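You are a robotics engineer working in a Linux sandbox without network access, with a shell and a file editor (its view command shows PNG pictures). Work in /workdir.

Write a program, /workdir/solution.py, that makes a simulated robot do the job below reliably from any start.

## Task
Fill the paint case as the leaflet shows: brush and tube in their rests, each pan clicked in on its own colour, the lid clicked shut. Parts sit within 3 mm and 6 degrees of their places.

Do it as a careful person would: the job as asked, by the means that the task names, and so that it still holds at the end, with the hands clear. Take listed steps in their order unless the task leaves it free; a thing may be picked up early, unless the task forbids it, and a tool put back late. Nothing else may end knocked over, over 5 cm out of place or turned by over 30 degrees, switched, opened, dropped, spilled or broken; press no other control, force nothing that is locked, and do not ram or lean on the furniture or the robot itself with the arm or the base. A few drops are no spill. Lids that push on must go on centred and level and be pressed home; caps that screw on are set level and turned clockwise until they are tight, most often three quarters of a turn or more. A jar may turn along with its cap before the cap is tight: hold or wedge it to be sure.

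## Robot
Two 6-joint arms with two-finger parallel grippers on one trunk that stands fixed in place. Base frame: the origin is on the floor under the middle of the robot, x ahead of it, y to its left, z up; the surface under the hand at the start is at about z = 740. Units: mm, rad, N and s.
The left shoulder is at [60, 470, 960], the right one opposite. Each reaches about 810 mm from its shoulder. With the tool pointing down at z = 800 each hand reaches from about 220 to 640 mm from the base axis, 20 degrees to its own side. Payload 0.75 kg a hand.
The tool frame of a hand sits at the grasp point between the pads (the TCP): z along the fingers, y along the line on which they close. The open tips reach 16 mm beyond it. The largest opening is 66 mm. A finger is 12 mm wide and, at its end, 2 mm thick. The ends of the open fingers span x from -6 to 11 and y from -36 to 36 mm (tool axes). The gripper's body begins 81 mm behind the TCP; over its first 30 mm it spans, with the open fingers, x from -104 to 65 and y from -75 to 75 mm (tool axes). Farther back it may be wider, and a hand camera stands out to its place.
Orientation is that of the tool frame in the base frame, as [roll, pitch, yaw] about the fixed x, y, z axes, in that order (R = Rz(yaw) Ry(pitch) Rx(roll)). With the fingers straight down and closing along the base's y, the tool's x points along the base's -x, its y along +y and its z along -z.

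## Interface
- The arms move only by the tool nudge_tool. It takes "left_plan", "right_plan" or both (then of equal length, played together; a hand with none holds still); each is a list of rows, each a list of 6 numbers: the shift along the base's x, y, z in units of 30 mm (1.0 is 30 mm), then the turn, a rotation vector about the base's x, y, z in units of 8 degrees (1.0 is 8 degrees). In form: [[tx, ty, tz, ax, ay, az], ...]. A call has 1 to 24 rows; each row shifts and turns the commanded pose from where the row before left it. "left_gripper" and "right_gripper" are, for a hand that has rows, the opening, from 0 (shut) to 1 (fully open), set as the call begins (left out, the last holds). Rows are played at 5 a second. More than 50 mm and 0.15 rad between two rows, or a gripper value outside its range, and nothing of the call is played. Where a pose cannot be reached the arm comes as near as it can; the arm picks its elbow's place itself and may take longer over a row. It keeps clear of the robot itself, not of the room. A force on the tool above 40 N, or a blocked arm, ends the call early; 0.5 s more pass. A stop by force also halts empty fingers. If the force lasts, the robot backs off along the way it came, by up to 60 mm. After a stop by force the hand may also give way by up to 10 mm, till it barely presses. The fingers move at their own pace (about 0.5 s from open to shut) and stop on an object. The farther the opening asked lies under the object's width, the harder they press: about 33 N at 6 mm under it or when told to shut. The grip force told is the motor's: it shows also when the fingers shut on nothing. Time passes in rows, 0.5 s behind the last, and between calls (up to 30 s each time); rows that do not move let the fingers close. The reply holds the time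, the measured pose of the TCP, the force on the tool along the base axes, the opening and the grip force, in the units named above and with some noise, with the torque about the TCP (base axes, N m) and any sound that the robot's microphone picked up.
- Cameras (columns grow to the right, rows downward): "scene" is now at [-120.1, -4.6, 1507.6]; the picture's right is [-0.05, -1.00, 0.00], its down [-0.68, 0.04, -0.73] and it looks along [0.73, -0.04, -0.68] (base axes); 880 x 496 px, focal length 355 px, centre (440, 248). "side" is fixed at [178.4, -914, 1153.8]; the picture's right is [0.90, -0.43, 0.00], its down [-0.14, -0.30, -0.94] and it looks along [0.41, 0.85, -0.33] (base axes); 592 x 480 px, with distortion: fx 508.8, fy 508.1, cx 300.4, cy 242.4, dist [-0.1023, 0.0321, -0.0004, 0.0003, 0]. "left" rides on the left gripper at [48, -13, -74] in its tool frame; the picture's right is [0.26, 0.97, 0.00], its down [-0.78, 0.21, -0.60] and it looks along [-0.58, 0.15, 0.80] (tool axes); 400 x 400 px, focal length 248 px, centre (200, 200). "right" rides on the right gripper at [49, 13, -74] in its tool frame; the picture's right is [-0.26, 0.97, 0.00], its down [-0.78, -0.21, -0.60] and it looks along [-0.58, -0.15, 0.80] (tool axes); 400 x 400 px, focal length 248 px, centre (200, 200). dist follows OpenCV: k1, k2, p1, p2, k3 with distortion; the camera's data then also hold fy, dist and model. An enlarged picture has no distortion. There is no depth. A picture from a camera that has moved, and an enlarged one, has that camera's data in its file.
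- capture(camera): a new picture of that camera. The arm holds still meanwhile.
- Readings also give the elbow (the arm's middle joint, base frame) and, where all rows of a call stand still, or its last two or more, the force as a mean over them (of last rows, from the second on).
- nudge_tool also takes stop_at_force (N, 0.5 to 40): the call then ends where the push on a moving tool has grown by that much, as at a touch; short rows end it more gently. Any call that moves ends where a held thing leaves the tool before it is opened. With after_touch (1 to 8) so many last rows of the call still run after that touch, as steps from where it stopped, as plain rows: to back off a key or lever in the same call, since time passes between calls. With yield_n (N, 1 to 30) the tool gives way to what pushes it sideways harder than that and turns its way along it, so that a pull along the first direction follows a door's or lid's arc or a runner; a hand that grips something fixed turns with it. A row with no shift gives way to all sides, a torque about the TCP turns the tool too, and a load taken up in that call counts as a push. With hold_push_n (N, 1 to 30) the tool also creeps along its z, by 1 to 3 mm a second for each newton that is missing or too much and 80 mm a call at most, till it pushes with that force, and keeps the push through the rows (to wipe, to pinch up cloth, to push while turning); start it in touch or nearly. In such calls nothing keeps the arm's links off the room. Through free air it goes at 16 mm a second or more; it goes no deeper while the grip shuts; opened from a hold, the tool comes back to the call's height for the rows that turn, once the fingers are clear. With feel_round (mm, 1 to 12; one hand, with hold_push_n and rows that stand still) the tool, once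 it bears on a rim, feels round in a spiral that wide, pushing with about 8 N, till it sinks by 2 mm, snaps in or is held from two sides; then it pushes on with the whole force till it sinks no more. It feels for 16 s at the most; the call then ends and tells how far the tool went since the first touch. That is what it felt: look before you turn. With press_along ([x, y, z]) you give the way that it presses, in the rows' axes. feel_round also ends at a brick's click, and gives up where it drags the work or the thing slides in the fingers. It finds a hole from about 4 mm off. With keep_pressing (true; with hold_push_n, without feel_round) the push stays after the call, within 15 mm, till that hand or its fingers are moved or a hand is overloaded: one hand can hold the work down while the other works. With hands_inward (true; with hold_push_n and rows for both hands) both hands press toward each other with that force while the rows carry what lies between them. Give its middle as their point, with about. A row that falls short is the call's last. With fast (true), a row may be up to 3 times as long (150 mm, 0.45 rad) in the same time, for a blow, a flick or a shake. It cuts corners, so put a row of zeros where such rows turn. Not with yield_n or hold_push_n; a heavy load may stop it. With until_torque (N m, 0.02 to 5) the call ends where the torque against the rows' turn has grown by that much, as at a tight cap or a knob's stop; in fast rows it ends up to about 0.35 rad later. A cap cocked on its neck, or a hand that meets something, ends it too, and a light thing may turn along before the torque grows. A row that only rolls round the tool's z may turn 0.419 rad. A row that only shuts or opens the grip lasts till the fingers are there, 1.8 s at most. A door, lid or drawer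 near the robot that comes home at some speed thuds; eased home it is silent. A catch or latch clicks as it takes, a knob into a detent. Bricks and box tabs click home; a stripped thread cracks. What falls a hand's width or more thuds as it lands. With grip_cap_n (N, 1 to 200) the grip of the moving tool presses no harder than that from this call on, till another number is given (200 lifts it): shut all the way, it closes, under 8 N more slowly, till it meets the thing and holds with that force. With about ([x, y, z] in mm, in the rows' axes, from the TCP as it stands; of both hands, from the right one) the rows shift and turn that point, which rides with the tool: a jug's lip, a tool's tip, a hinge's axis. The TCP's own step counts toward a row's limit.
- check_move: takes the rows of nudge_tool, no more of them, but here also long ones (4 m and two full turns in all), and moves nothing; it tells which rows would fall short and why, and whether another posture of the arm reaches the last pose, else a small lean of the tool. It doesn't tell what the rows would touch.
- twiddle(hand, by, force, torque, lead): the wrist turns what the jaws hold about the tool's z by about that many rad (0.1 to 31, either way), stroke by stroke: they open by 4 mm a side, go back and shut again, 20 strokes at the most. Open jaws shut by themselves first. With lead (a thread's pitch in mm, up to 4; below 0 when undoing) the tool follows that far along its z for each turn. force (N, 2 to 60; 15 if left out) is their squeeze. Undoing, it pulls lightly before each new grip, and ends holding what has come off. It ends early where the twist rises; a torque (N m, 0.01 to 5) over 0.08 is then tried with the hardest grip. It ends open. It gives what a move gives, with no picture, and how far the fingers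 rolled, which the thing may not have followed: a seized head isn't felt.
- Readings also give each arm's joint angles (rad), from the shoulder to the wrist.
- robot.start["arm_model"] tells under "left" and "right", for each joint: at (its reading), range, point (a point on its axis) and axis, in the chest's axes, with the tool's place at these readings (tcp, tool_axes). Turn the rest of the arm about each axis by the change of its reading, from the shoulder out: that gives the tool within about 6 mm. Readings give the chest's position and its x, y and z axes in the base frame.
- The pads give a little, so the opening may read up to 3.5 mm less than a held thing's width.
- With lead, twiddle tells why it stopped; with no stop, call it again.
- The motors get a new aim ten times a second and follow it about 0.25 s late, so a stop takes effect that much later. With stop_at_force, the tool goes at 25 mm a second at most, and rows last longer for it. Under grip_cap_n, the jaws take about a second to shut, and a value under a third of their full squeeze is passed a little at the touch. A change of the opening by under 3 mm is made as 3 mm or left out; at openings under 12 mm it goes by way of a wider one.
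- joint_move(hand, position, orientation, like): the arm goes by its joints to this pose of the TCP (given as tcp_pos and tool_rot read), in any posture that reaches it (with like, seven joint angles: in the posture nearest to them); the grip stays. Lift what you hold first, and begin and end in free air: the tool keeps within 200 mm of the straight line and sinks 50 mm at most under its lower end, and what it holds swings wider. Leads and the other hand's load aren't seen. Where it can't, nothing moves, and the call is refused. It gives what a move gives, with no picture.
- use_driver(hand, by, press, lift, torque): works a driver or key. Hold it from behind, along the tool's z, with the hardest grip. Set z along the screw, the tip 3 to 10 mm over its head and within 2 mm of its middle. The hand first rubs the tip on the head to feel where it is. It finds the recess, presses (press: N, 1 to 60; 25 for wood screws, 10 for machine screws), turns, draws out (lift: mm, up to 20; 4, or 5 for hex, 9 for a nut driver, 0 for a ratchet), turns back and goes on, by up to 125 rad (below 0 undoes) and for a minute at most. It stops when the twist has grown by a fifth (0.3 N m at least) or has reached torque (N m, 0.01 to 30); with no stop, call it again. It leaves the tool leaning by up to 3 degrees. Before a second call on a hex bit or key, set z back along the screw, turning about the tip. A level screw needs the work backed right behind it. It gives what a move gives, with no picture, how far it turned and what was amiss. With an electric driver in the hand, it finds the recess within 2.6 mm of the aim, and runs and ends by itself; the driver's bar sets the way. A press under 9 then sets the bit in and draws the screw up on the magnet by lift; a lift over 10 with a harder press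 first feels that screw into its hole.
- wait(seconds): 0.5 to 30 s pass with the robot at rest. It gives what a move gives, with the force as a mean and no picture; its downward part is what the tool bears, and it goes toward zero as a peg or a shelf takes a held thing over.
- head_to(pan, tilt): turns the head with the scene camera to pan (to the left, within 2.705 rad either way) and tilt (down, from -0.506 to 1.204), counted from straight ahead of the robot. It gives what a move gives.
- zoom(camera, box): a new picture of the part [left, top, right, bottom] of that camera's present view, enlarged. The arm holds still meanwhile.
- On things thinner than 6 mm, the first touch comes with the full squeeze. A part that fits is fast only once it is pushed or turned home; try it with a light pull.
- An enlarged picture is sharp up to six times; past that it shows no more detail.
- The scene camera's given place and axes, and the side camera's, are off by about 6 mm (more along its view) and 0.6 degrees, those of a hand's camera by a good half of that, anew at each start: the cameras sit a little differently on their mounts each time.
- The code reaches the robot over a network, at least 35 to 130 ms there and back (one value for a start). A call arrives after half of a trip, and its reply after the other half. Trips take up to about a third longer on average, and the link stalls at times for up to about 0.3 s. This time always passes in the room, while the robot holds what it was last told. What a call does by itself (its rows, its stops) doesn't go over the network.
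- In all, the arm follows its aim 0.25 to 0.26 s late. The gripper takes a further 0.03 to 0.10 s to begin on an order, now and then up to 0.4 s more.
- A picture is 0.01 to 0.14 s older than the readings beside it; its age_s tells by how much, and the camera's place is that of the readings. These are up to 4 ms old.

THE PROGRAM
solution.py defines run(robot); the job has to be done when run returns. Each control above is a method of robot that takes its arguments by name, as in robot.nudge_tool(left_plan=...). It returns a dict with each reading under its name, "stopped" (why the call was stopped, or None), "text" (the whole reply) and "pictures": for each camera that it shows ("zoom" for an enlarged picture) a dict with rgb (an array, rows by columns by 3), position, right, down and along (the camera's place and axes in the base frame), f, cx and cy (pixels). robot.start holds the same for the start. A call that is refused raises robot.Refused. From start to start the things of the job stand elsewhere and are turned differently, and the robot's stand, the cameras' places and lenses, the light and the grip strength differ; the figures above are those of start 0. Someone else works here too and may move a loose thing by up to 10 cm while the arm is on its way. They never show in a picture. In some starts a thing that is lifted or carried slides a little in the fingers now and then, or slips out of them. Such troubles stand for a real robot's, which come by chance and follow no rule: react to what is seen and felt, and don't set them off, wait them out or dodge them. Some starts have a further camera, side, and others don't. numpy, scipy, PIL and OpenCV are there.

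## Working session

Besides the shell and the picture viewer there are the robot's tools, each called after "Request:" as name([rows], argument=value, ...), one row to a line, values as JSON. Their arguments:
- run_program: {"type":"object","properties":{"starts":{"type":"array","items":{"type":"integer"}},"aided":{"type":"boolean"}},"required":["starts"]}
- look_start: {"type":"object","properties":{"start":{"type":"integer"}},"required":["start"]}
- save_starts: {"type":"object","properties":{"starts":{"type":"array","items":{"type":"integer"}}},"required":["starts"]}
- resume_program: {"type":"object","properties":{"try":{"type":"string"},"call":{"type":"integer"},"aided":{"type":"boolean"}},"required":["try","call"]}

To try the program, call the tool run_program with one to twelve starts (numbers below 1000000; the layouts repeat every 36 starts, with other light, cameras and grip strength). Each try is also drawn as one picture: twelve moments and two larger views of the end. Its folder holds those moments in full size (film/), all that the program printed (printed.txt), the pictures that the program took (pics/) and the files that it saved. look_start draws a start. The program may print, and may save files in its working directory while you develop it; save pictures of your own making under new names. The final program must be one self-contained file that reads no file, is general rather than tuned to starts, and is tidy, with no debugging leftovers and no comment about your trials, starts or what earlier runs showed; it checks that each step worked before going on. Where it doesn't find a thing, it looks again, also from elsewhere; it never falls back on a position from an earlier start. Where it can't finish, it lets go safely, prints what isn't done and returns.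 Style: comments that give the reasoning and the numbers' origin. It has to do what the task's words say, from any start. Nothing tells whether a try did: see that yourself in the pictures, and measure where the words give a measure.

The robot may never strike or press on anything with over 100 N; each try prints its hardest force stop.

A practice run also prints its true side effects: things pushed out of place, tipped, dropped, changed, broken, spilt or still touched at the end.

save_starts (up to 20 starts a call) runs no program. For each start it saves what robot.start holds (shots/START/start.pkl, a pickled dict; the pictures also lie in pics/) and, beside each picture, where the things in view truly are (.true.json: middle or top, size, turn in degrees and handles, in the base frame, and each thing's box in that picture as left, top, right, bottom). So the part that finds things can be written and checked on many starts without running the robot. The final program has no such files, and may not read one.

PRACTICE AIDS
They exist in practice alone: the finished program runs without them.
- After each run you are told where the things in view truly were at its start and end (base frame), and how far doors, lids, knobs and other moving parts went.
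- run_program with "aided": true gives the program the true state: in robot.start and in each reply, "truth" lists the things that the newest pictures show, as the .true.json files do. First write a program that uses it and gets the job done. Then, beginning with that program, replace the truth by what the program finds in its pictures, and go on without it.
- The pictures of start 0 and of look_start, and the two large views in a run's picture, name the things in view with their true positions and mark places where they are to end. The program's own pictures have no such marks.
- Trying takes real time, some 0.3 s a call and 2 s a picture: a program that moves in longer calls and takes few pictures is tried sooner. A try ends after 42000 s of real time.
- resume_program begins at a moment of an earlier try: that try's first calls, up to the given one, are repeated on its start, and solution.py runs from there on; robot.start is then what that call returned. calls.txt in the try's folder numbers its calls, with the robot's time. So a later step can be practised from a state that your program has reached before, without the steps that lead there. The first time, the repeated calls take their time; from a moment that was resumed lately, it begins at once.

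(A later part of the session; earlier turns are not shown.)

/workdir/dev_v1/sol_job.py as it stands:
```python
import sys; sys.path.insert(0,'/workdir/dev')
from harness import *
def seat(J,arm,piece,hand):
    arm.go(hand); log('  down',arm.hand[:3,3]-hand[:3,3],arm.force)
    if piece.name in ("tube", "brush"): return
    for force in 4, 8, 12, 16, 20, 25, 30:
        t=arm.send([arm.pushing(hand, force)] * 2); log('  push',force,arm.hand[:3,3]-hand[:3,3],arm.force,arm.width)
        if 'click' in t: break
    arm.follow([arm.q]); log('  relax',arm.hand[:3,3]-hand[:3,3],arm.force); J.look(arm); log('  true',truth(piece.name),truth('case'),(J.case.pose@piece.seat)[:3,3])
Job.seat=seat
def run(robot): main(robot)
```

```bash
cd /workdir && cat dev/p5_job.py
```

```text
# ---------------------------------------------------------------- the job

# How far the six numbers of a pose may be off (mm, rad): for a thing that lies level at a known
# height, for one seen from the calibrated arm, for one that has fallen, for one between the fingers,
# and for one that has slid there.
LEVEL = (10, 10, 0.1, 0.001, 0.001, 0.2)
LYING = (10, 10, 1.0, 0.004, 0.004, 0.2)
FALLEN = (10, 10, 6, 0.3, 0.3, 0.2)
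HELD = (2, 0.5, 0.8, 0.005, 0.005, 0.01)
SLID = (5, 0.5, 5, 0.01, 0.2, 0.01)

# The job is given up after so many setbacks in a row, or after three moves for each of its pieces.
PATIENCE, MOVES = 8, 45


class Job:
    def __init__(self, robot):
        self.robot = robot
        self.arms = [Arm(robot, side) for side in ("left", "right")]
        self.eyes = {arm: Eye(arm) for arm in self.arms}
        self.case = Thing("case", case_parts(), CASE_FLOOR, CASE_SOLIDS)
        self.pieces = all_pieces()
        self.trays = []
        self.scene, self.boxes, self.scene_error = None, None, np.eye(4)
        self.sightings, self.places = [], []
        self.moves, self.setbacks = 0, 0

    def things(self):
        return self.trays + self.pieces + [self.case]

    def seat_of(self, piece):
        return self.case.pose @ piece.seat

    def use(self, arm):
        """One arm works at a time, the other waits out of its way."""
        for other in self.arms:
            if other is not arm:
                other.park()

    def look(self, arm):
        return self.eyes[arm].look(self.scene)

    # -- finding things

    def outside(self, points):
        return on_table(points) & (abs(apply(inverse(self.case.pose), points)[:, :2]) > (128, 67)).any(1)

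    def survey(self):
        """Look at the whole table, in two enlarged halves, and find the case and all that is loose."""
        self.use(None)
        if self.boxes is None:
            self.robot.head_to(pan=0, tilt=0.8)
            view = mosaic([self.robot.capture(camera="scene")["pictures"]["scene"]])
            bottom, top = view.project(np.array([(215, 0, TABLE), (790, 0, TABLE + 40)]))[:, 1]
            width = (bottom - top) * 880 / 496
            self.boxes = [[int(left), int(top), int(left + width), int(bottom)]
                          for left in (view.centre[0] - width + 4, view.centre[0] - 4)]
        self.scene = scene = mosaic([self.robot.zoom(camera="scene", box=box)["pictures"]["zoom"]
                                     for box in self.boxes])
        scene.pose = self.scene_error @ scene.pose
        spots = np.stack(np.mgrid[240:700:10, -450:450:10, TABLE:TABLE + 1], -1)[:, :, 0]
        scene.white = np.nanmedian(scene.at(scene.project(spots)), axis=(0, 1))
        self.trays = scene.trays()
        pose = scene.spot(self.case, on_table, LEVEL)
        self.place_case(self.hunt(self.case, [on_table]) if pose is None else pose)
        for piece in self.left():
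            piece.pose = scene.spot(piece, self.outside, LEVEL)

    def hunt(self, thing, regions):
        """Look for a thing with the hands' cameras, over the case first and then all over the table."""
        spots = [] if self.case.pose is None else [self.case.pose @ flat(x, 0, 0) for x in (-60, 60)]
        spots += [flat(x, y, TABLE) for y in (300, 0, -300) for x in (570, 350)]
        views = []
        for spot in spots:
            arm = nearest(self.arms, spot)
            self.use(arm)
            arm.swing(self.viewpoint(arm, spot, 170), FULL_OPENING)
            views.append(self.look(arm))
            pose = views[-1].spot(thing, regions[0], FALLEN)
            if pose is not None:
                return pose
        for region in regions[1:]:
            for view in views:
                pose = view.spot(thing, region, FALLEN)
                if pose is not None:
                    return pose
        raise Trouble(f"the {thing.name} is not to be seen")

    def viewpoint(self, arm, pose, distance, lean=5, spin=0, aside=0):
        """A hand pose that shows a place above the fingers; it leans more where reach is short."""
        for more in range(0, 60, 3):
            axes = leaning(arm.bearing(pose[:3, 3]) + rad(aside), rad(lean + more), rad(spin))
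            hand = frame(pose[:3, 3], axes) @ frame((0.2 * distance - 25, 0, -distance - more))
            if arm.room(arm.joints_for(hand)) > 0.07 and hand[2, 3] > TABLE + 60:
                return hand
        raise Trouble("a place is too far away to look at")

    def calibrate(self):
        """Both hands look at the case from several sides, which shows their joints' errors."""
        by_scene = inverse(self.scene_error) @ self.case.pose
        sightings, places = list(self.sightings), self.places + [(*by_scene[:2, 3], yaw_of(by_scene))]
        for arm in self.arms:
            self.use(arm)
            for way in (200, 5, 0, 0), (150, 25, 60, 15), (170, 15, -60, -15):
                arm.swing(self.viewpoint(arm, self.case.pose, *way), FULL_OPENING)
                view = self.look(arm)
                pose, _ = view.search(self.case, lambda points: norm(points - self.case.pose[:3, 3], axis=1) < 190)
                seen = view.fit(self.case, pose, (30, 30, 15, 0.1, 0.1, 0.1), reach=8)
                if seen.share > 0.7 and seen.count > 60:
                    sightings.append((self.eyes[arm], arm.q, len(places) - 1,
                                      seen._replace(pose=inverse(view.pose) @ seen.pose)))
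                    self.place_case(calibrate(list(self.eyes.values()), sightings, places)[0][-1])
        if len(sightings) < len(self.sightings) + 5 or calibrate(list(self.eyes.values()), sightings, places)[1] > 3.5:
            self.sightings, self.places = [], []
            raise Trouble("the hands' views of the case do not agree")
        self.sightings, self.places = sightings, places
        self.shift_loose(self.case.pose @ inverse(self.scene_error @ by_scene), self.case.pose, np.inf)
        self.scene_error = self.case.pose @ inverse(by_scene)

    def shift_loose(self, change, middle, radius):
        """Where the scene camera is wrong about one thing, it is as wrong about its neighbours."""
        for thing in self.trays + self.left():
            if thing.pose is not None and norm(thing.pose[:3, 3] - middle[:3, 3]) < radius:
                thing.pose = change @ thing.pose

    def place_case(self, pose):
        self.case.pose = pose
        for piece in self.pieces:
            if piece.seated:
                piece.pose = self.seat_of(piece)

    def track_case(self, view):
        seen = view.locate(self.case, self.case.pose, LYING, 4, 0.02)
        if seen.share < 0.5 or seen.count < 25:
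            raise Trouble("the case is not where it was")
        self.place_case(seen.pose)

    def sight(self, view, piece, expected, doubts, shift, yaw):
        """A piece's pose. The freer of two fits is believed only if it explains a sixth more of the outline."""
        calm, upset = (view.locate(piece, expected, doubt, shift, yaw) for doubt in doubts)
        seen = upset if upset.count > 1.17 * calm.count else calm
        if seen.share < 0.4 or seen.count < 25:
            raise Trouble(f"the {piece.name} is not where it was")
        return seen.pose

    # -- the case

    def bring_case(self):
        """Drag the case by one of its plates to where both arms reach all its wells. Returns whether it did."""
        for drags in range(3):
            plan = plan_slide(self.arms, self.case, self.trays, self.pieces)
            if plan is None:
                return drags > 0
            arm, grip, goal = plan
            self.use(arm)
            arm.swing(backed(self.case.pose @ grip, 50), FULL_OPENING)
            self.track_case(self.look(arm))
            self.approach(arm, self.case.pose @ grip, 14)
            arm.grip(0)
            if not 0.8 < arm.width < 6:
                raise Trouble("the fingers missed the case's plate")
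            start, angle = self.case.pose, difference(self.case.pose, goal)[5]
            shift = goal[:3, 3] - start[:3, 3]
            arm.follow([arm.joints_for(frame(t * shift) @ start @ flat(0, 0, 1, t * angle) @ grip)
                        for t in eased(int(max(norm(shift) / 10, abs(angle) / 0.05)) + 4)])
            self.place_case(goal)
            self.let_go(arm, 14)
            self.track_case(self.look(arm))
        return True

    # -- handling

    def approach(self, arm, hand, opening):
        """Come in along the fingers, with a stop short of the thing to take out the last error."""
        arm.go(backed(hand, 16), opening=opening)
        arm.settle(backed(hand, 16), 1.5)
        arm.go(hand)
        if arm.settle(hand, 1.3) > 3:
            raise Trouble("something is in the fingers' way")

    def let_go(self, arm, opening):
        arm.load = None
        arm.grip(min(opening, FULL_OPENING))
        arm.go(backed(arm.hand, 50))

    def pick(self, piece):
        """Look at the piece from near, and grip it. Returns the move that the grasp is meant for."""
        move = plan_move(self.arms, piece, self.seat_of(piece), Ground(self.things(), piece))
        arm = move.arm
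        self.use(arm)
        arm.swing(backed(move.hand, 50), piece.width + 30)
        pose = self.sight(self.look(arm), piece, piece.pose, (LYING, FALLEN), 8, 0.05)
        shift = (pose - piece.pose)[:3, 3] * (1, 1, 0)
        if norm(shift) < 10:
            self.shift_loose(frame(shift), pose, 300)
        piece.pose = pose
        move = plan_move([arm], piece, self.seat_of(piece), Ground(self.things(), piece))
        if norm(difference(arm.hand, move.hand)[3:]) > 0.3:
            arm.swing(backed(move.hand, 50))
        self.approach(arm, move.hand, move.opening)
        # The thin tube and the brush get a light grip; the others have to be pressed home by it.
        arm.grip(0, 200 if piece.clicks else 14)
        arm.load, arm.clicked = piece, False
        arm.held = frame(apply(inverse(arm.hand), move.hand[:3, 3]) * (1, 0, 1)) @ inverse(move.grasp)
        if not arm.holds():
            raise Trouble(f"the fingers missed the {piece.name}")
        return move

    def carry(self, arm, target):
        """Take the load over a target, low, so that it doesn't fall far if it slips.

        Returns the turn of the load, of those that leave it the same, which suits the arm best.
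        """
        piece, here = arm.load, arm.hand @ arm.held
        ground = Ground(self.things(), piece)
        height = max(ground.highest(here, target, piece.length + 30), CASE_FLOOR + 14) + 12 + piece.depth
        up = raised(arm.hand, height - here[2, 3])
        for _, hand in ranked(arm, piece, target, inverse(arm.held), ground, piece.width + LOOSE, 0.03):
            for long_way in False, True:
                path = arm.line(up, raised(hand, height - target[2, 3]), long_way)
                if arm.room(path) > -0.02:
                    arm.follow(np.vstack([arm.line(arm.hand, up), path]))
                    if not arm.holds():
                        raise Trouble(f"the {piece.name} has slipped out")
                    return inverse(target) @ hand @ arm.held
        raise Trouble(f"there is no way to carry the {piece.name}")

    def set_down(self, arm, target):
        piece = arm.load
        same = self.carry(arm, target)
        arm.go(raised(target @ same @ inverse(arm.held), 1))
        piece.pose, piece.level = target, target[2, 3]
        self.let_go(arm, piece.width + LOOSE)

    def aim(self, arm):
        """Bring the load over its seat, where one picture shows both. Returns the hand pose that seats it."""
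        piece = arm.load
        same = self.carry(arm, self.seat_of(piece))
        view = self.look(arm)
        if piece.name in WELLS:
            # The dot under the pan has its colour, and would pass for a part of it.
            view.hide(apply(self.seat_of(piece), drum(12, -7)))
        pose = self.sight(view, piece, arm.hand @ arm.held, (HELD, SLID), 1.5, 0.005)
        arm.held = inverse(arm.hand) @ pose
        for corners, _ in piece.parts:
            view.hide(apply(pose, corners))
        self.track_case(view)
        return self.seat_of(piece) @ same @ inverse(arm.held)

    def lower(self, arm, hand):
        """Lower the load into its seat, and press it till it clicks. Returns whether it is in."""
        arm.go(raised(hand, 9))
        arm.settle(raised(hand, 9), 0.9)
        if not arm.load.clicks:
            arm.go(raised(hand, 0.8))
            return True
        arm.go(raised(hand, 2))
        # In small steps: pressing on after the click can lever the catch open again. A piece that
        # has gone in waits about 2 mm over its seat, one that sits on the rim 5 mm or more.
        for force in 3, 7, 11, 14, 17, 20, 23, 26, 29:
            arm.press(hand, force)
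            if arm.clicked or force > 3 and arm.hand[2, 3] > hand[2, 3] + 3.5:
                break
        arm.follow([arm.q])
        return arm.clicked

    def put_in(self, piece):
        """Move a piece into the case, or to a place from which it can go there."""
        if piece.pose is None or self.setbacks > 1:
            piece.pose = self.hunt(piece, [self.outside, on_table])
        move = self.pick(piece)
        arm = move.arm
        if not np.allclose(move.target, self.seat_of(piece)):
            return self.set_down(arm, move.target)
        if not any(self.lower(arm, self.aim(arm)) for _ in range(4)):
            raise Trouble(f"the {piece.name} does not click in")
        self.leave(arm)
        if not piece.clicks:
            self.inspect(arm, piece, 0.6)

    def leave(self, arm):
        """Let go of the load in its seat."""
        piece = arm.load
        self.record(piece, True)
        self.let_go(arm, piece.width + LOOSE)
        if piece.clicks and not arm.clicked:
            self.record(piece, False)

    def record(self, piece, seated):
        piece.seated, piece.pose = seated, self.seat_of(piece)
        self.case.parts = case_parts([piece.name for piece in self.pieces if piece.seated])

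    def inspect(self, arm, piece, share):
        """Nothing clicks under the tube and the brush: measure them against a share of the 3 mm and 6 degrees."""
        view = self.look(arm)
        self.track_case(view)
        self.record(piece, False)
        pose = self.sight(view, piece, self.seat_of(piece), (LYING, FALLEN), 3, 0.03)
        miss = difference(self.seat_of(piece), pose)
        if norm(miss[:2]) < 3 * share and norm(miss[4:]) < rad(6) * share:
            self.record(piece, True)
        else:
            piece.pose = pose

    def empty_hands(self):
        """Leave a load that has clicked in, lay any other back where it came from, and draw back."""
        for arm in self.arms:
            try:
                if arm.holds() and arm.clicked:
                    self.leave(arm)
                elif arm.holds():
                    arm.go(raised(arm.hand, 20))
                    arm.jump(arm.lead(arm.q))
                    self.set_down(arm, arm.load.pose)
                elif arm.command is not None and not arm.parked:
                    self.let_go(arm, arm.width + LOOSE)
            finally:
                arm.load = None

    # -- the whole job

    def get_ready(self):
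        self.empty_hands()
        self.survey()
        if self.setbacks == PATIENCE // 2:
            self.sightings, self.places = [], []
        if not self.sightings:
            for eye in self.eyes.values():
                eye.find_fingers()
            self.calibrate()
        if self.bring_case():
            self.survey()
            self.calibrate()

    def fill(self):
        """Put the pieces in, in the leaflet's order."""
        while self.left() and self.moves < MOVES:
            self.moves += 1
            piece = self.left()[0]
            if piece.name != "lid" or self.sticks_in_place():
                self.put_in(piece)
            if piece.seated:
                self.setbacks = 0

    def left(self):
        return [piece for piece in self.pieces if not piece.seated]

    def sticks_in_place(self):
        """The last chance to see whether the tube or the brush has been knocked."""
        arm = nearest(self.arms, self.case.pose)
        self.use(arm)
        for piece in self.pieces[:2]:
            arm.swing(self.viewpoint(arm, piece.pose, 110), FULL_OPENING)
            self.inspect(arm, piece, 0.85)
        return all(piece.seated for piece in self.pieces[:2])

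    def finish(self):
        self.empty_hands()
        self.use(None)

    def attempt(self, *steps):
        try:
            for step in steps:
                step()
            return True
        except (Trouble, self.robot.Refused) as trouble:
            print(f"Setback: {trouble}.")
            self.setbacks += 1
            return False

    def run(self):
        while self.setbacks < PATIENCE and not self.attempt(self.get_ready, self.fill):
            pass
        any(self.attempt(self.finish) for _ in range(3))
        left = [piece.name for piece in self.left()]
        print("Not in place: " + ", ".join(left) + "." if left else "The case is filled and shut.")


def run(robot):
    Job(robot).run()
```

```bash
cd /workdir && cat dev/harness.py dev/build.sh dev/sol_job.py; ls runs; ls runs/021_start4 | head -30; ls runs/021_start4/pics | head
```

```text
"""Dev only: logs what the job does without touching its code."""
import sys,time,pickle,traceback,os,re,builtins
sys.path.insert(0,'/workdir/dev')
import core
from core import *
np.set_printoptions(precision=1,suppress=True,linewidth=200)
NAMES={'tube':'paint tube','brush':'short brush','lid':'case lid','case':'paint case'}
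LOG=open('log.txt','w'); S={'truth':{},'all':{},'n':0,'t':0,'k':0,'job':None,'brief':[]}
def log(*a): print(S['n'],*a,file=LOG,flush=True)
def brief(*a): S['brief'].append(' '.join(map(str,a))); log('##',*a)
def truth(name,key='truth'): return S[key].get(NAMES.get(name,name+' paint pan'))
class Spy:
    def __init__(s,r): s._r=r; s.start=r.start; s.Refused=r.Refused
    def __getattr__(s,k):
        def f(**kw):
            S['n']+=1; o=getattr(s._r,k)(**kw); S['t']=o.get('time_s',S['t'])
            if o.get('truth'): S['truth']={t['name']:t for t in o['truth']}; S['all'].update(S['truth'])
            snd=[l for l in o['text'].split('\n') if re.search('sound|click|thud|heard|short|felt|left the',l,re.I)]
            if (snd and k!='check_move') or o.get('stopped'): log('   REPLY',k,o.get('stopped'),snd)
            if any(re.search('thud|pop',l) for l in snd): brief('SOUND',S['n'],snd)
            return o
        return f
def draw(im,V,t,pose,z,col):
    for c,_ in t.parts: cv2.polylines(im,[(cv2.convexHull(V.project(apply(pose,c)).astype(np.float32))*z*16-8).astype(np.int32)],True,col,1,cv2.LINE_AA,4)
def hook(cls,name,after=None,before=None):
    f=getattr(cls,name)
    def g(*a,**k):
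        if before: before(*a,**k)
        r=f(*a,**k)
        if after: after(r,*a,**k)
        return r
    setattr(cls,name,g)
def located(r,V,t,exp,doubt,*a,**k):
    tr=truth(t.name); d=difference(exp,r.pose); kind=[n for n in 'LEVEL LYING FALLEN HELD SLID'.split() if getattr(core,n) is doubt]
    log(' locate',t.name,*kind,f'share {r.share:.2f} n {r.count} moved',d[:3],np.degrees(d[3:]),'at',r.pose[:3,3],round(np.degrees(yaw_of(r.pose)),1),'true',tr and (tr['centre'],tr['yaw'],tr['tilt']))
    os.makedirs('ov',exist_ok=True)
    if kind!=['FALLEN'] and kind!=['SLID']: pickle.dump((V.pose,V.white,V.f,V.centre,exp,tr,[c for _,c in t.parts],S['job'].case.pose),open(f"ov/{S['n']:03d}_{t.name}.pkl",'wb')); cv2.imwrite(f"ov/{S['n']:03d}_{t.name}.png",np.nan_to_num(V.rgb,nan=0)[...,::-1].astype(np.uint8))
    z=2 if V.rgb.shape[1]<500 else 1
    im=cv2.resize(np.nan_to_num(V.rgb,nan=128)[...,::-1].astype(np.uint8),None,fx=z,fy=z); draw(im,V,t,r.pose,z,(255,0,255)); cv2.imwrite(f"ov/{S['n']:03d}_{t.name}_{''.join(kind)}.jpg",im)
def surveyed(r,J):
    log('== survey',{t.name:None if t.pose is None else t.pose[:2,3].round().astype(int).tolist() for t in J.things() if not getattr(t,'seated',0)})
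    log('   off',{t.name:round(norm(t.pose[:2,3]-truth(t.name,'all')['centre'][:2])) for t in J.things() if t.pose is not None and truth(t.name,'all') and not getattr(t,'seated',0)})
def verdict(R,J):
    R.capture(camera='scene'); c=truth('case','all')
    if not c: return
    C=flat(*c['centre'][:2],746,rad(c['yaw'])); bad=[]; rods=[]
    for p in J.pieces:
        t=truth(p.name,'all'); d=apply(inverse(C@p.seat),np.array(t['centre'],float))-(0,0,19*(p.name=='lid'))
        if not p.clicks: rods.append(f"{p.name} {d} {wrap(rad(t['yaw']-c['yaw']))*57.3:.0f}")
        if norm(d[:2])>3 or abs(d[2])>1: bad.append(f"{p.name} {d}")
    S['brief'].insert(0,f"VERDICT {bad or 'ok'} {rods}"); log(S['brief'][0])
def install():
    hook(View,'locate',located)
    hook(View,'spot',lambda r,V,t,*a:V.rgb.shape[1]<500 and log(' spot',t.name,None if r is None else r[:3,3],(truth(t.name) or {}).get('centre')))
    hook(Arm,'settle',lambda r,A,h,w:log(' settle',A.side,f'{r:.1f}',A.hand[:3,3]-h[:3,3],'F',A.force if hasattr(A,'force') else '','lean',round(np.degrees(np.arccos(-h[2,2]))),'at',h[:3,3]))
    hook(Arm,'take',lambda r,A,o:setattr(A,'force',np.array(o[A.side+'_ft_force'])))
    hook(Arm,'press',lambda r,A,h,f:log('  press',f,A.hand[:3,3]-h[:3,3],A.force,A.width))
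    hook(Arm,'grip',lambda r,A,o,*a,**k:log(' grip',A.side,o,'->',A.width,'F',A.force))
    hook(core,'calibrate',lambda r,E,*a:log(' calib',round(r[1],1),[e.arm.errors*1e3 for e in E],r[0][-1][:2,3],(truth('case') or {}).get('centre')))
    hook(core,'plan_slide',lambda r,*a:log(' slide',r and (r[0].side,r[1][:3,3],r[2][:3,3],round(np.degrees(yaw_of(r[2]))))))
    hook(core,'plan_move',lambda r,*a:log(' move',r.arm.side,round(r.strain,1),r.target[:3,3]))
    hook(Job,'put_in',before=lambda J,p:log('== put_in',p.name,'t',S['t']))
    hook(Job,'lower',lambda r,J,A,h:log(' lower',A.load.name,r,A.hand[:3,3]-h[:3,3],A.force))
    hook(Job,'inspect',lambda r,J,A,p,s:log(' inspect',p.name,p.seated))
    hook(Job,'survey',surveyed)
    core.print=lambda m:brief(S['n'],m)
def main(robot,body=None):
    install(); t0=time.time(); R=Spy(robot)
    try:
        S['job']=J=Job(R); (body or Job.run)(J); verdict(R,J)
    except Exception: log(traceback.format_exc()); brief('EXC',traceback.format_exc()[-300:])
    print(*S['brief'][:14],f"calls {S['n']} sim {S['t']:.0f}s real {time.time()-t0:.0f}s",sep='\n')
cd /workdir/dev && cat p[0-9]_*.py > core.py
import sys; sys.path.insert(0,'/workdir/dev')
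from harness import *
def run(robot): main(robot)
003_start0
004_start0
005_start0
006_start0
007_start0
008_start26
008_start5
008_start7
009_start0
009_start5
009_start7
010_start0
011_start7
012_start7
013_start7
014_start7
015_start7
016_start0
016_start5
017_start1
017_start13
017_start2
017_start20
017_start28
017_start33
017_start7
017_start9
018_start7
019_start13
019_start7
020_start7
021_start0
021_start13
021_start16
021_start2
021_start20
021_start22
021_start33
021_start4
calls.txt
film
film.png
log.txt
ov
pics
printed.txt
solution.py
000_left.json
000_left.png
000_right.json
000_right.png
000_scene.json
000_scene.png
000_side.json
000_side.png
004_scene.json
004_scene.png
```

```bash
cd /workdir && ls runs/021_start4/pics | sed -n 9,60p | tr '\n' ' '; echo; head -40 runs/021_start4/calls.txt | cut -c1-200; cat dev/t33.py; cat dev/t32.py; df -h /workdir | tail -1
```

```text
004_scene.json 004_scene.png 005_zoom.json 005_zoom.png 006_zoom.json 006_zoom.png 007_left.json 007_left.png 008_right.json 008_right.png 011_left.json 011_left.png 013_left.json 013_left.png 017_left.json 017_left.png 022_right.json 022_right.png 024_right.json 024_right.png 027_right.json 027_right.png 033_zoom.json 033_zoom.png 034_zoom.json 034_zoom.png 035_left.json 035_left.png 036_right.json 036_right.png 039_left.json 039_left.png 041_left.json 041_left.png 045_left.json 045_left.png 050_right.json 050_right.png 052_right.json 052_right.png 055_right.json 055_right.png 061_zoom.json 061_zoom.png 062_zoom.json 062_zoom.png 063_left.json 063_left.png 064_right.json 064_right.png 067_left.json 067_left.png 
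1 1.7 s joint_move
2 3.6 s joint_move
3 4.8 s head_to
4 4.9 s capture
5 5.0 s zoom
6 5.1 s zoom
7 7.0 s capture
8 7.2 s capture
9 12.7 s nudge_tool
10 12.8 s capture
11 16.6 s nudge_tool
12 16.7 s capture
13 22.4 s nudge_tool
14 23.2 s nudge_tool
15 23.3 s capture
16 24.8 s nudge_tool
17 27.3 s joint_move
18 32.3 s nudge_tool
19 32.4 s capture
20 36.2 s nudge_tool
21 36.3 s capture
22 41.8 s nudge_tool
23 41.9 s capture
24 43.6 s nudge_tool
25 45.8 s nudge_tool
26 47.0 s nudge_tool
27 48.9 s joint_move
28 49.0 s zoom
29 49.1 s zoom
30 50.7 s capture
31 50.9 s capture
32 56.6 s nudge_tool
33 56.6 s capture
34 60.2 s nudge_tool
35 60.2 s capture
36 66.1 s nudge_tool
37 66.9 s nudge_tool
38 67.0 s capture
39 68.6 s nudge_tool
40 71.0 s joint_move
import sys; sys.path.insert(0,'/workdir/dev')
import core
from core import *
from heldstat import held
import glob,pickle
np.set_printoptions(precision=1,suppress=True,linewidth=160)
D=[]; P={p.name:p for p in all_pieces()}
for f,m,fresh,t in held('021'):
    if not fresh or m[2] not in WELLS or int(m[12])>3: continue
    d=f[:-7]; n=int(m[1]); pose,white,F,c,exp,tr,_,case=pickle.load(open(f'{d}ov/{n:03d}_{m[2]}.pkl','rb'))
    raw=cv2.imread(glob.glob(f'{d}pics/{n:03d}_*.png')[0])[...,::-1]; hid=cv2.imread(f'{d}ov/{n:03d}_{m[2]}.png').max(2)==0
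    V=View(raw,F,c,pose); V.white=white; W=View(raw,F,c,pose); W.hide(apply(case@P[m[2]].seat,drum(12,-7))); dot=np.isnan(W.rgb[...,0])
    D.append((V,hid,dot,P[m[2]],exp,t,f.split('/')[3][9:]+'/'+m[1]))
def bench(name,fn,mask=False,slide=(0,0,0)):
    E=[];S=[];bad=[]
    for V0,hid,dot,p,exp,t,tag in D:
        V=View(V0.rgb,V0.f,V0.centre,V0.pose); V.white=V0.white; V.rgb[hid if mask else hid&~dot]=np.nan
        s=fn(V,p,exp@frame(slide)); e=exp[:3,:3].T@(t-s.pose[:3,3]); E.append(e); S.append(s.share)
        if abs(e[0])>3.2: bad.append(f'{tag}{p.name}:{e[0]:.0f}/{s.share:.2f}')
    E=np.array(E); print(name,len(E),'med',np.median(E,0),'sd',E.std(0).round(2).tolist(),'share pct',np.percentile(S,(0,5,25,50)).round(2).tolist(),*bad[:6])
if __name__=='__main__':
    H=(1.2,0.4,0.8,0.005,0.005,0.005); SL=(5,0.4,4,0.005,0.005,0.005)
    bench('expected',lambda V,p,e:Sighting(e,0,1,1))
    def mk(b,k):
        def likeness(self,seen,colour):
            wanted = np.log(np.minimum(colour, 255 / self.white) + 0.08).astype(np.float32)
            ratio = np.log(seen / self.white + 0.08) - wanted
            brightness = ratio.mean(-1); hue = (ratio ** 2).sum(-1) - 3 * brightness ** 2
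            return np.exp(-0.5 * (hue / (0.06 + 0.28 * wanted.std(-1)) ** 2 + (brightness / (0.3+(brightness<0)*(b+k*wanted.std(-1)))) ** 2))
        return likeness
    for b,k in (0,0),(0,1.5),(0.3,1),(0.6,0):
        View.likeness=mk(b,k)
        for mask in False,True: bench(f'fit b{b} k{k} mask {mask}',lambda V,p,e:V.fit(p,e,H,reach=3),mask)
import sys; sys.path.insert(0,'/workdir/dev')
from core import *
import pickle,json,glob
np.set_printoptions(precision=1,suppress=True,linewidth=160)
def pic(f):
    d=json.load(open(f[:-4]+'.json')); d['rgb']=cv2.imread(f)[...,::-1].copy(); return d
class Fake:
    def __init__(s,st,d): s.start=st; s.d=d
    def capture(s,camera): return {'pictures':{camera:pic(sorted(glob.glob(f'{s.d}/pics/*_{camera}.png'))[1])}}
ims=[]
for s in map(int,sys.argv[1:]):
    st=pickle.load(open(f'/workdir/shots/{s}/start.pkl','rb')); R=Fake(st,f'/workdir/runs/021_start{s}')
    for h in('left','right'):
        E=Eye(Arm(R,h)); m0=E.mount; E.find_fingers(); d=difference(m0@E.fingers.pose,np.eye(4)); print(s,h,d[:3],np.degrees(d[3:]),'share %.2f'%E.fingers.share,E.fingers.count,np.sqrt(np.diag(E.fingers.covariance))[:3])
        if s==int(sys.argv[1]):
            p=st['pictures'][h]; rgb=np.maximum(p['rgb'],R.capture(h)['pictures'][h]['rgb']); V=View(rgb,p['f'],(p['cx'],p['cy']),E.mount); im=cv2.resize(rgb[...,::-1],None,fx=2,fy=2)
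            for side in 1,-1: cv2.polylines(im,[(cv2.convexHull(V.project(finger(66,side,(0,25))).astype(np.float32))*32-8).astype(np.int32)],True,(255,0,255),1,cv2.LINE_AA,4)
            ims.append(im[200:560])
cv2.imwrite('/workdir/pics/a.png',np.hstack(ims))
/dev/vda        252G  2.7G   79G   4% /
```

```bash
cd /workdir && sed -n 1,140p runs/021_start13/log.txt | cut -c1-220
```

```text
6 == survey {'tray': [608, 368], 'tube': [711, 277], 'brush': [719, 410], 'red': [511, 376], 'yellow': [582, 447], 'orange': [653, -174], 'blue': [518, -174], 'purple': [604, 349], 'pink': [644, 262], 'green': [649, 443]
6    off {'tube': 30, 'brush': 29, 'red': 23, 'yellow': 25, 'orange': 25, 'blue': 23, 'purple': 25, 'pink': 25, 'green': 26, 'teal': 24, 'brown': 24, 'grey': 27, 'white': 24, 'black': 23, 'lid': 24, 'case': 25}
10  calib 0.4 [array([-21.8,  -0.9,  -3. ,  34.9,  -3.1,  21.6]), array([-0., -0.,  0., -0., -0., -0.])] [604.   50.8] [597.0, 47.0, 747.0]
12  calib 0.7 [array([-20.7,   0.8,  -5.9,  33.1,  -3.7,  24. ]), array([-0., -0.,  0., -0.,  0.,  0.])] [604.8  50.4] [597.0, 47.0, 747.0]
14  calib 0.9 [array([-20.3,   0.4,  -4.4,  32.8,  -7.4,  25.6]), array([-0.,  0., -0.,  0., -0.,  0.])] [604.6  50.2] [597.0, 47.0, 747.0]
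19  calib 0.9 [array([-10.2,  -0.2,  -3.6,  31.7,  -7.1,  30.5]), array([  6.9,   3.7,  -3.3,  -3.7,  -2.1, -25.3])] [600.4  45.1] [597.0, 47.0, 747.0]
21  calib 0.9 [array([-9.8, -0.2, -3.6, 31.7, -7.1, 30.6]), array([  6.7,   3. ,  -2.7,  -3.3,  -1.2, -26.3])] [600.2  45. ] [597.0, 47.0, 747.0]
24  calib 0.9 [array([-9.7, -0.2, -3.6, 31.6, -7. , 31.2]), array([  6.8,   3.7,  -4.3,  -3.1,  -0.4, -26. ])] [600.2  44.9] [597.0, 47.0, 747.0]
24  calib 0.9 [array([-9.7, -0.2, -3.6, 31.6, -7. , 31.2]), array([  6.8,   3.7,  -4.3,  -3.1,  -0.4, -26. ])] [600.2  44.9] [597.0, 47.0, 747.0]
24  slide ('left', array([-4.5, -1.1,  5.1]), array([340.,  18., 746.]), 88)
29  locate case LYING share 0.96 n 233 moved [0.7 0.1 0.3] [-0.2  0.  -0.1] at [600.8  45.3 746.3] 27.8 true ([597.0, 47.0, 747.0], 28.0, 0)
30  settle left 1.4 [-0.3 -0.3  1.4] F [-1.8  1.5  0.1] lean 35 at [593.   50.4 764.5]
31  settle left 1.0 [ 0.7  0.7 -0.4] F [-3.4  2.9  0.1] lean 35 at [597.3  42.2 751.4]
32  grip left 0 -> 3.7 F [-0.7 -0.7 -0.5]
35  grip left 14 -> 13.9 F [ 0.7 -1.6 -1.6]
37  locate case LYING share 0.99 n 239 moved [-0.7  0.1 -1.9] [-0.2 -0.  -0.8] at [339.8  17.3 744.1] 87.0 true ([337.0, 18.0, 747.0], 87.0, 0)
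37  slide None
41 == survey {'tray': [588, 360], 'tube': [691, 269], 'brush': [699, 402], 'red': [491, 368], 'yellow': [563, 439], 'orange': [632, -182], 'blue': [497, -182], 'purple': [584, 341], 'pink': [624, 254], 'green': [629, 435
41    off {'tube': 8, 'brush': 7, 'red': 2, 'yellow': 4, 'orange': 6, 'blue': 4, 'purple': 4, 'pink': 4, 'green': 5, 'teal': 3, 'brown': 5, 'grey': 7, 'white': 3, 'black': 2, 'lid': 6, 'case': 3}
43  calib 1.1 [array([-10.1,   2.4,  -9. ,  31.7,  -3.8,  31. ]), array([  7.5,   4.4,  -5.3,  -3.3,  -0.5, -25.2])] [340.5  15.7] [337.0, 18.0, 747.0]
45  calib 1.1 [array([ -9.7,   5.4, -13.7,  31.4,  -4.6,  32.1]), array([  9.6,   4.5,  -5.5,  -4.1,  -0.3, -22.4])] [341.4  14.2] [337.0, 18.0, 747.0]
47  calib 1.3 [array([ -9.6,   4.6, -13. ,  31.6,  -3.4,  33.1]), array([  9. ,   4.4,  -5.4,  -4.4,  -0.3, -21.4])] [341.2  14.6] [337.0, 18.0, 747.0]
51  calib 1.5 [array([-6.8,  1.3, -8.2, 30.9, -2.5, 35.3]), array([  6.6,  -5.5,  12.6,  -1.8,  -7.1, -25.2])] [339.2  15.5] [337.0, 18.0, 747.0]
53  calib 1.8 [array([-7.7, -2.5, -1.8, 31.2, -5.5, 38.6]), array([  8.9,   2.5,  -2.9,  -8.2,   2.2, -16.1])] [338.8  16.9] [337.0, 18.0, 747.0]
55  calib 1.9 [array([-7.5, -2.2, -2.3, 31.1, -5.4, 39.3]), array([  8.9,   1.7,  -0.7,  -7.4,   0.6, -16.1])] [338.8  16.7] [337.0, 18.0, 747.0]
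55  calib 1.9 [array([-7.5, -2.2, -2.3, 31.1, -5.4, 39.3]), array([  8.9,   1.7,  -0.7,  -7.4,   0.6, -16.1])] [338.8  16.7] [337.0, 18.0, 747.0]
55 == put_in tube t 110.1
55  move left 14.0 [342.2 100.  755. ]
60  locate tube LYING share 0.77 n 88 moved [ 9.1 -4.6  1.5] [-0.   0.  -0.1] at [686.5 263.9 753.8] -93.4 true ([683.0, 267.0, 754.0], -94.0, 0)
60  locate tube FALLEN share 0.75 n 87 moved [ 8.6 -5.   2.7] [9.4 9.5 1.7] at [686.2 264.4 755. ] -90.8 true ([683.0, 267.0, 754.0], -94.0, 0)
60  move left 8.3 [342.2 100.  755. ]
64  settle left 4.4 [ 1.4 -0.1  4.2] F [-6.5  2.6  0.4] lean 20 at [682.1 264.2 766.1]
68  settle left 1.6 [-1.  -0.9 -0.8] F [-2.9  1.7  0.1] lean 20 at [687.5 263.8 751. ]
69  grip left 0 -> 13.0 F [ 4.8 -1.4 -1.1]
73  locate tube HELD share 0.51 n 54 moved [-1.5 -0.6  1.1] [-0.   0.1 -0.6] at [344.6  98.1 777.6] 87.0 true ([342.0, 100.0, 779.0], 87.0, 19)
73  locate tube SLID share 0.49 n 54 moved [-4.2 -2.3  2. ] [-0.  17.4 -1.7] at [346.2  95.4 778.5] 85.8 true ([342.0, 100.0, 779.0], 87.0, 19)
73  locate case LYING share 0.99 n 101 moved [ 0.1 -1.8 -0.5] [ 0.  -0.   0.1] at [340.6  16.8 745.5] 87.8 true ([337.0, 18.0, 747.0], 87.0, 0)
74  settle left 0.4 [ 0.1 -0.2  0.4] F [-1.4  3.  -0.3] lean 0 at [343.3 102.1 759.1]
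75  lower tube True [ 0.3 -0.3  0.6] [-1.8  0.4 -0.4]
76  grip left 21 -> 21.1 F [ 1.5 -1.6 -0.8]
78  locate case LYING share 1.00 n 121 moved [ 0.1 -0.1 -0. ] [-0.  -0.  -0.1] at [340.7  16.9 745.5] 87.7 true ([337.0, 18.0, 747.0], 87.0, 0)
78  locate tube LYING share 0.74 n 75 moved [-0.2 -0.1  0.2] [ 0. -0.  0.] at [344.1  99.9 754.8] 87.7 true ([341.0, 101.0, 755.0], 87.0, 23)
78  locate tube FALLEN share 0.78 n 76 moved [-1.6 -0.2 -0.3] [-4.9 18.  -3.1] at [344.1  98.5 754.3] 83.8 true ([341.0, 101.0, 755.0], 87.0, 23)
78  inspect tube True
78 == put_in brush t 154.2
78  move left 1.1 [339.2 -22.1 754.5]
82  locate brush LYING share 0.94 n 108 moved [10.5 -4.1  0.3] [-0.  -0.  -0.7] at [694.5 395.4 754.1] -93.9 true ([692.0, 398.0, 754.0], -94.0, 0)
82  locate brush FALLEN share 0.95 n 108 moved [ 3.2 -4.  -0.6] [  1.8 -13.9  -1.9] at [695.1 402.6 753.2] -95.3 true ([692.0, 398.0, 754.0], -94.0, 0)
82  move left 0.9 [339.2 -22.1 754.5]
86  settle left 2.9 [-1.  -0.  -2.7] F [ 1.7 -1.1 -0.7] lean 15 at [691.2 395.6 766.7]
87  settle left 0.9 [ 0.2 -0.7  0.5] F [-0.1  0.4 -1.3] lean 15 at [695.3 395.3 751.2]
88  grip left 0 -> 9.0 F [ 4.2 -0.3  0.7]
92  locate brush HELD share 0.66 n 58 moved [-1.9 -1.4 -2.4] [ 0.   0.1 -0.4] at [341.4 -25.  775.6] 87.2 true ([337.0, -21.0, 781.0], 87.0, 17)
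92  locate brush SLID share 0.88 n 89 moved [ -7.4  -3.3 -10. ] [-0.   1.  -0.8] at [343.  -30.5 767.9] 86.9 true ([337.0, -21.0, 781.0], 87.0, 17)
92  locate case LYING share 0.97 n 145 moved [-0.4  1.  -0. ] [-0.  -0.1 -0. ] at [339.7  16.6 745.5] 87.7 true ([337.0, 18.0, 747.0], 87.0, 0)
96  settle left 3.2 [-0.2  0.2 -3.2] F [ 0.1 -0.9 -1.7] lean 1 at [335.  -15.1 770.9]
97  lower brush True [ 0.9 -0.5  3.4] [-1.   1.9 -0.4]
98  grip left 17 -> 17.1 F [ 1.3 -4.2  0.4]
100  locate case LYING share 0.99 n 144 moved [ 0.1  0.1 -0.3] [ 0. -0.  0.] at [339.6  16.6 745.1] 87.7 true ([337.0, 18.0, 747.0], 87.0, 0)
100  locate brush LYING share 0.87 n 88 moved [ 4.7 -0.3  0.2] [ 0.  -0.  -0.3] at [338.5 -17.6 754.3] 87.4 true ([336.0, -16.0, 755.0], 87.0, 112)
100  locate brush FALLEN share 0.98 n 96 moved [-12.9  -3.7 -19.2] [ -7.4 -11.1   0.6] at [341.2 -35.3 734.8] 89.1 true ([336.0, -16.0, 755.0], 87.0, 112)
100  inspect brush False
100 == put_in brush t 200.1
100  move right 0.1 [338.  -22.3 754. ]
105  locate brush LYING share 0.97 n 101 moved [0.6 0.6 1. ] [-0.  -0.1  0.3] at [337.9 -17.  755.2] 87.7 true ([336.0, -16.0, 755.0], 87.0, 112)
105  locate brush FALLEN share 0.87 n 97 moved [ -5.4  -2.3 -16.6] [ -5.1 -37.3   4. ] at [340.6 -23.1 737.6] 94.1 true ([336.0, -16.0, 755.0], 87.0, 112)
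105  move right 0.1 [338.  -22.3 754. ]
106  settle right 1.1 [-0.1 -1.1  0.2] F [-1.9 -1.8  0. ] lean 0 at [337.9 -17.  768.2]
107  settle right 1.2 [ 0.4 -0.1 -1.1] F [ 0.4  0.3 -1.1] lean 0 at [337.9 -17.  752.2]
108  grip right 0 -> 9.0 F [0.8 1.2 0.3]
110  locate brush HELD share 0.89 n 55 moved [ 5.3 -0.4 -0.9] [-0. -0.  0.] at [338.4 -17.9 774. ] 87.7 true ([336.0, -23.0, 775.0], 87.0, 112)
110  locate brush SLID share 0.87 n 66 moved [ -0.4  -3.5 -12.8] [-0.  -4.9  1.3] at [341.3 -23.7 762.1] 89.0 true ([336.0, -23.0, 775.0], 87.0, 112)
110  locate case LYING share 1.00 n 143 moved [0.5 1.1 1.9] [ 0.1  0.  -0.1] at [338.5  17.2 747.1] 87.6 true ([337.0, 18.0, 747.0], 87.0, 0)
114  settle right 0.8 [ 0.1 -0.3 -0.8] F [-1.4 -2.9 -0.2] lean 5 at [333.5 -19.9 773.1]
115  lower brush True [ 1.2 -0.2  0.9] [-1.8 -3.9  0.8]
116  grip right 17 -> 17.1 F [0.9 1.1 0.1]
118  locate case LYING share 0.99 n 145 moved [-0. -0. -0.] [ 0. -0.  0.] at [338.5  17.1 747. ] 87.7 true ([337.0, 18.0, 747.0], 87.0, 0)
118  locate brush LYING share 0.95 n 84 moved [ 1.4 -5.3 -0.1] [-0.   0.   8.1] at [342.3 -20.7 755.8] 95.8 true ([340.0, -19.0, 757.0], 95.0, 141)
118  locate brush FALLEN share 0.82 n 75 moved [ 0.3 -7.6 -9.2] [ 2.9 19.3  2.6] at [344.6 -21.8 746.7] 90.9 true ([340.0, -19.0, 757.0], 95.0, 141)
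118  inspect brush False
118 == put_in brush t 232.7
118  move left 0.1 [337.  -21.8 755.9]
123  locate brush LYING share 0.85 n 103 moved [-2.3 -0.2  0.6] [ 0.  -0.  -0.3] at [342.8 -23.  756.4] 95.5 true ([340.0, -19.0, 757.0], 95.0, 141)
123  locate brush FALLEN share 0.96 n 113 moved [-18.9  -2.8 -16.4] [ 0.2 -9.1  0.6] at [347.  -39.1 739.4] 96.3 true ([340.0, -19.0, 757.0], 95.0, 141)
123  move left 0.1 [337.  -21.8 755.9]
127  settle left 3.9 [-0.2  1.1 -3.7] F [ 2.  -4.3 -1.6] lean 0 at [342.8 -23.  769.4]
131  settle left 3.8 [ 0.1  0.9 -3.7] F [ 1.8 -1.1 -1.1] lean 0 at [342.8 -23.  753.4]
131 ## 131 Setback: something is in the fingers' way.
132  grip left 28.1 -> 27.9 F [-0.2  2.  -1.6]
137 == survey {'tray': [587, 363], 'brush': None, 'red': [490, 370], 'yellow': [561, 442], 'orange': [636, -179], 'blue': [502, -180], 'purple': [584, 344], 'pink': [624, 258], 'green': [628, 438], 'teal': [495, 445], 'b
137    off {'red': 4, 'yellow': 6, 'orange': 8, 'blue': 6, 'purple': 6, 'pink': 6, 'green': 7, 'teal': 5, 'brown': 7, 'grey': 10, 'white': 5, 'black': 3, 'lid': 8, 'case': 2}
137  slide None
137 == put_in brush t 265.4
139  spot brush None [340.0, -19.0, 757.0]
143  spot brush None [340.0, -19.0, 757.0]
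145  spot brush None [340.0, -19.0, 757.0]
147  spot brush None [340.0, -19.0, 757.0]
149  spot brush None [340.0, -19.0, 757.0]
151  spot brush None [340.0, -19.0, 757.0]
155  spot brush None [340.0, -19.0, 757.0]
157  spot brush None [340.0, -19.0, 757.0]
157  spot brush [340.4 -20.1 759.6] [340.0, -19.0, 757.0]
157  move left 0.1 [337.2 -22.3 755. ]
162  locate brush LYING share 0.95 n 111 moved [ 4.2 -1.3  0.4] [-0.  -0.  -0.1] at [341.3 -15.8 759.7] 95.5 true ([340.0, -19.0, 757.0], 95.0, 141)
162  locate brush FALLEN share 0.96 n 111 moved [ -4.8  -4.4 -17.7] [-0.  -2.1 -0.4] at [345.  -25.6 742.2] 95.2 true ([340.0, -19.0, 757.0], 95.0, 141)
162  move left 0.1 [337.2 -22.3 755. ]
164  settle left 1.1 [0.6 0.9 0.4] F [ 1.5 -3.1  0.5] lean 4 at [341.5 -15.  772.6]
167  settle left 1.2 [ 0.   1.1 -0.4] F [-1.7  1.2  0.8] lean 4 at [341.3 -16.  756.7]
168  grip left 0 -> 8.7 F [-1.3  0.2 -0.7]
170  locate brush HELD share 0.99 n 76 moved [2.6 0.8 0.6] [ 0.  -0.1  0. ] at [339.6 -21.2 779.6] 87.9 true ([338.0, -26.0, 777.0], 88.0, 140)
170  locate brush SLID share 1.00 n 72 moved [6.9 0.7 0.2] [ 0.   0.6 -0. ] at [339.8 -16.9 779.2] 87.9 true ([338.0, -26.0, 777.0], 88.0, 140)
170  locate case LYING share 0.97 n 149 moved [ 0.1 -0.8 -1.1] [-0.  -0.1  0. ] at [339.5  16.7 744.9] 87.7 true ([337.0, 18.0, 747.0], 87.0, 0)
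174  settle left 1.9 [ 0.3 -0.2 -1.9] F [ 3.1 -5.7  0.3] lean 0 at [338.7 -24.3 759.1]
175  lower brush True [-1.2 -0.5  4.1] [-3.8  4.7  2.2]
176  grip left 17 -> 17.4 F [-0.9  0.9  1.2]
178  locate case LYING share 0.99 n 145 moved [ 0.   0.2 -0.2] [ 0. -0. -0.] at [339.3  16.8 744.7] 87.7 true ([337.0, 18.0, 747.0], 87.0, 0)
178  locate brush LYING share 0.93 n 94 moved [-2.3  0.3  1.2] [ 0. -0. -0.] at [337.3 -24.5 754.8] 87.7 true ([335.0, -29.0, 755.0], 87.0, 135)
178  locate brush FALLEN share 0.90 n 90 moved [-24.8  -2.5 -15.5] [ -5.1 -10.3   0.4] at [339.2 -47.1 738.1] 88.5 true ([335.0, -29.0, 755.0], 87.0, 135)
178  inspect brush False
178 == put_in brush t 340.1
178  move right 0.1 [337.7 -22.2 753.6]
183  locate brush LYING share 0.94 n 104 moved [-5.7  0.5  1.2] [-0.  -0.1  0.1] at [336.6 -30.2 756. ] 87.7 true ([335.0, -29.0, 755.0], 87.0, 135)
183  locate brush FALLEN share 0.92 n 98 moved [-5.9 -0.1 -2.4] [-2.1  3.1 -0.7] at [337.2 -30.5 752.4] 87.0 true ([335.0, -29.0, 755.0], 87.0, 135)
183  move right 0.1 [337.7 -22.2 753.6]
185  settle right 1.1 [-0.2  0.3 -1. ] F [ 0.5 -0.1 -0.9] lean 0 at [336.6 -30.3 769. ]
187  settle right 1.3 [-0.5  0.6 -1. ] F [1.1 1.7 0.2] lean 0 at [336.6 -30.2 753. ]
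188  grip right 0 -> 9.0 F [2.  3.  0.3]
190  locate brush HELD share 0.99 n 75 moved [-0.  -0.  -0.4] [-0.  -0.1 -0.2] at [338.4 -23.2 775.1] 87.3 true ([337.0, -22.0, 775.0], 87.0, 136)
190  locate brush SLID share 1.00 n 74 moved [0.1 0.2 0.6] [ 0.  -4.4  0.7] at [338.2 -23.  776.1] 88.2 true ([337.0, -22.0, 775.0], 87.0, 136)
190  locate case LYING share 1.00 n 144 moved [0.3 1.1 2.3] [ 0.1 -0.  -0.2] at [338.2  17.1 747. ] 87.5 true ([337.0, 18.0, 747.0], 87.0, 0)
193  settle right 0.6 [-0.2  0.5 -0.3] F [0.7 0.8 0.1] lean 0 at [336.5 -21.1 761.4]
194  lower brush True [0.2 0.4 1.1] [-0.4 -1.4  0.2]
195  grip right 17 -> 17.1 F [-1.8 -3.  -1. ]
197  locate case LYING share 1.00 n 146 moved [-0.   0.1  0.2] [ 0. -0.  0.] at [338.   17.1 747.2] 87.5 true ([337.0, 18.0, 747.0], 87.0, 0)
197  locate brush LYING share 0.86 n 82 moved [ 1.8 -0.2 -0.2] [-0.  -0.  -0.4] at [336.6 -20.1 755.9] 87.1 true ([335.0, -19.0, 755.0], 87.0, 135)
197  locate brush FALLEN share 0.91 n 94 moved [  2.1  -3.7 -21.1] [  7.6 -12.    2.1] at [340.2 -20.  735. ] 88.8 true ([335.0, -19.0, 755.0], 87.0, 135)
197  inspect brush False
197 == put_in brush t 373.3
197  move right 0.1 [336.4 -21.9 756.1]
199  locate brush LYING share 0.99 n 105 moved [-0.1  0.4  1. ] [ 0.  -0.1  0.3] at [336.2 -20.2 756.9] 87.5 true ([335.0, -19.0, 755.0], 87.0, 135)
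```

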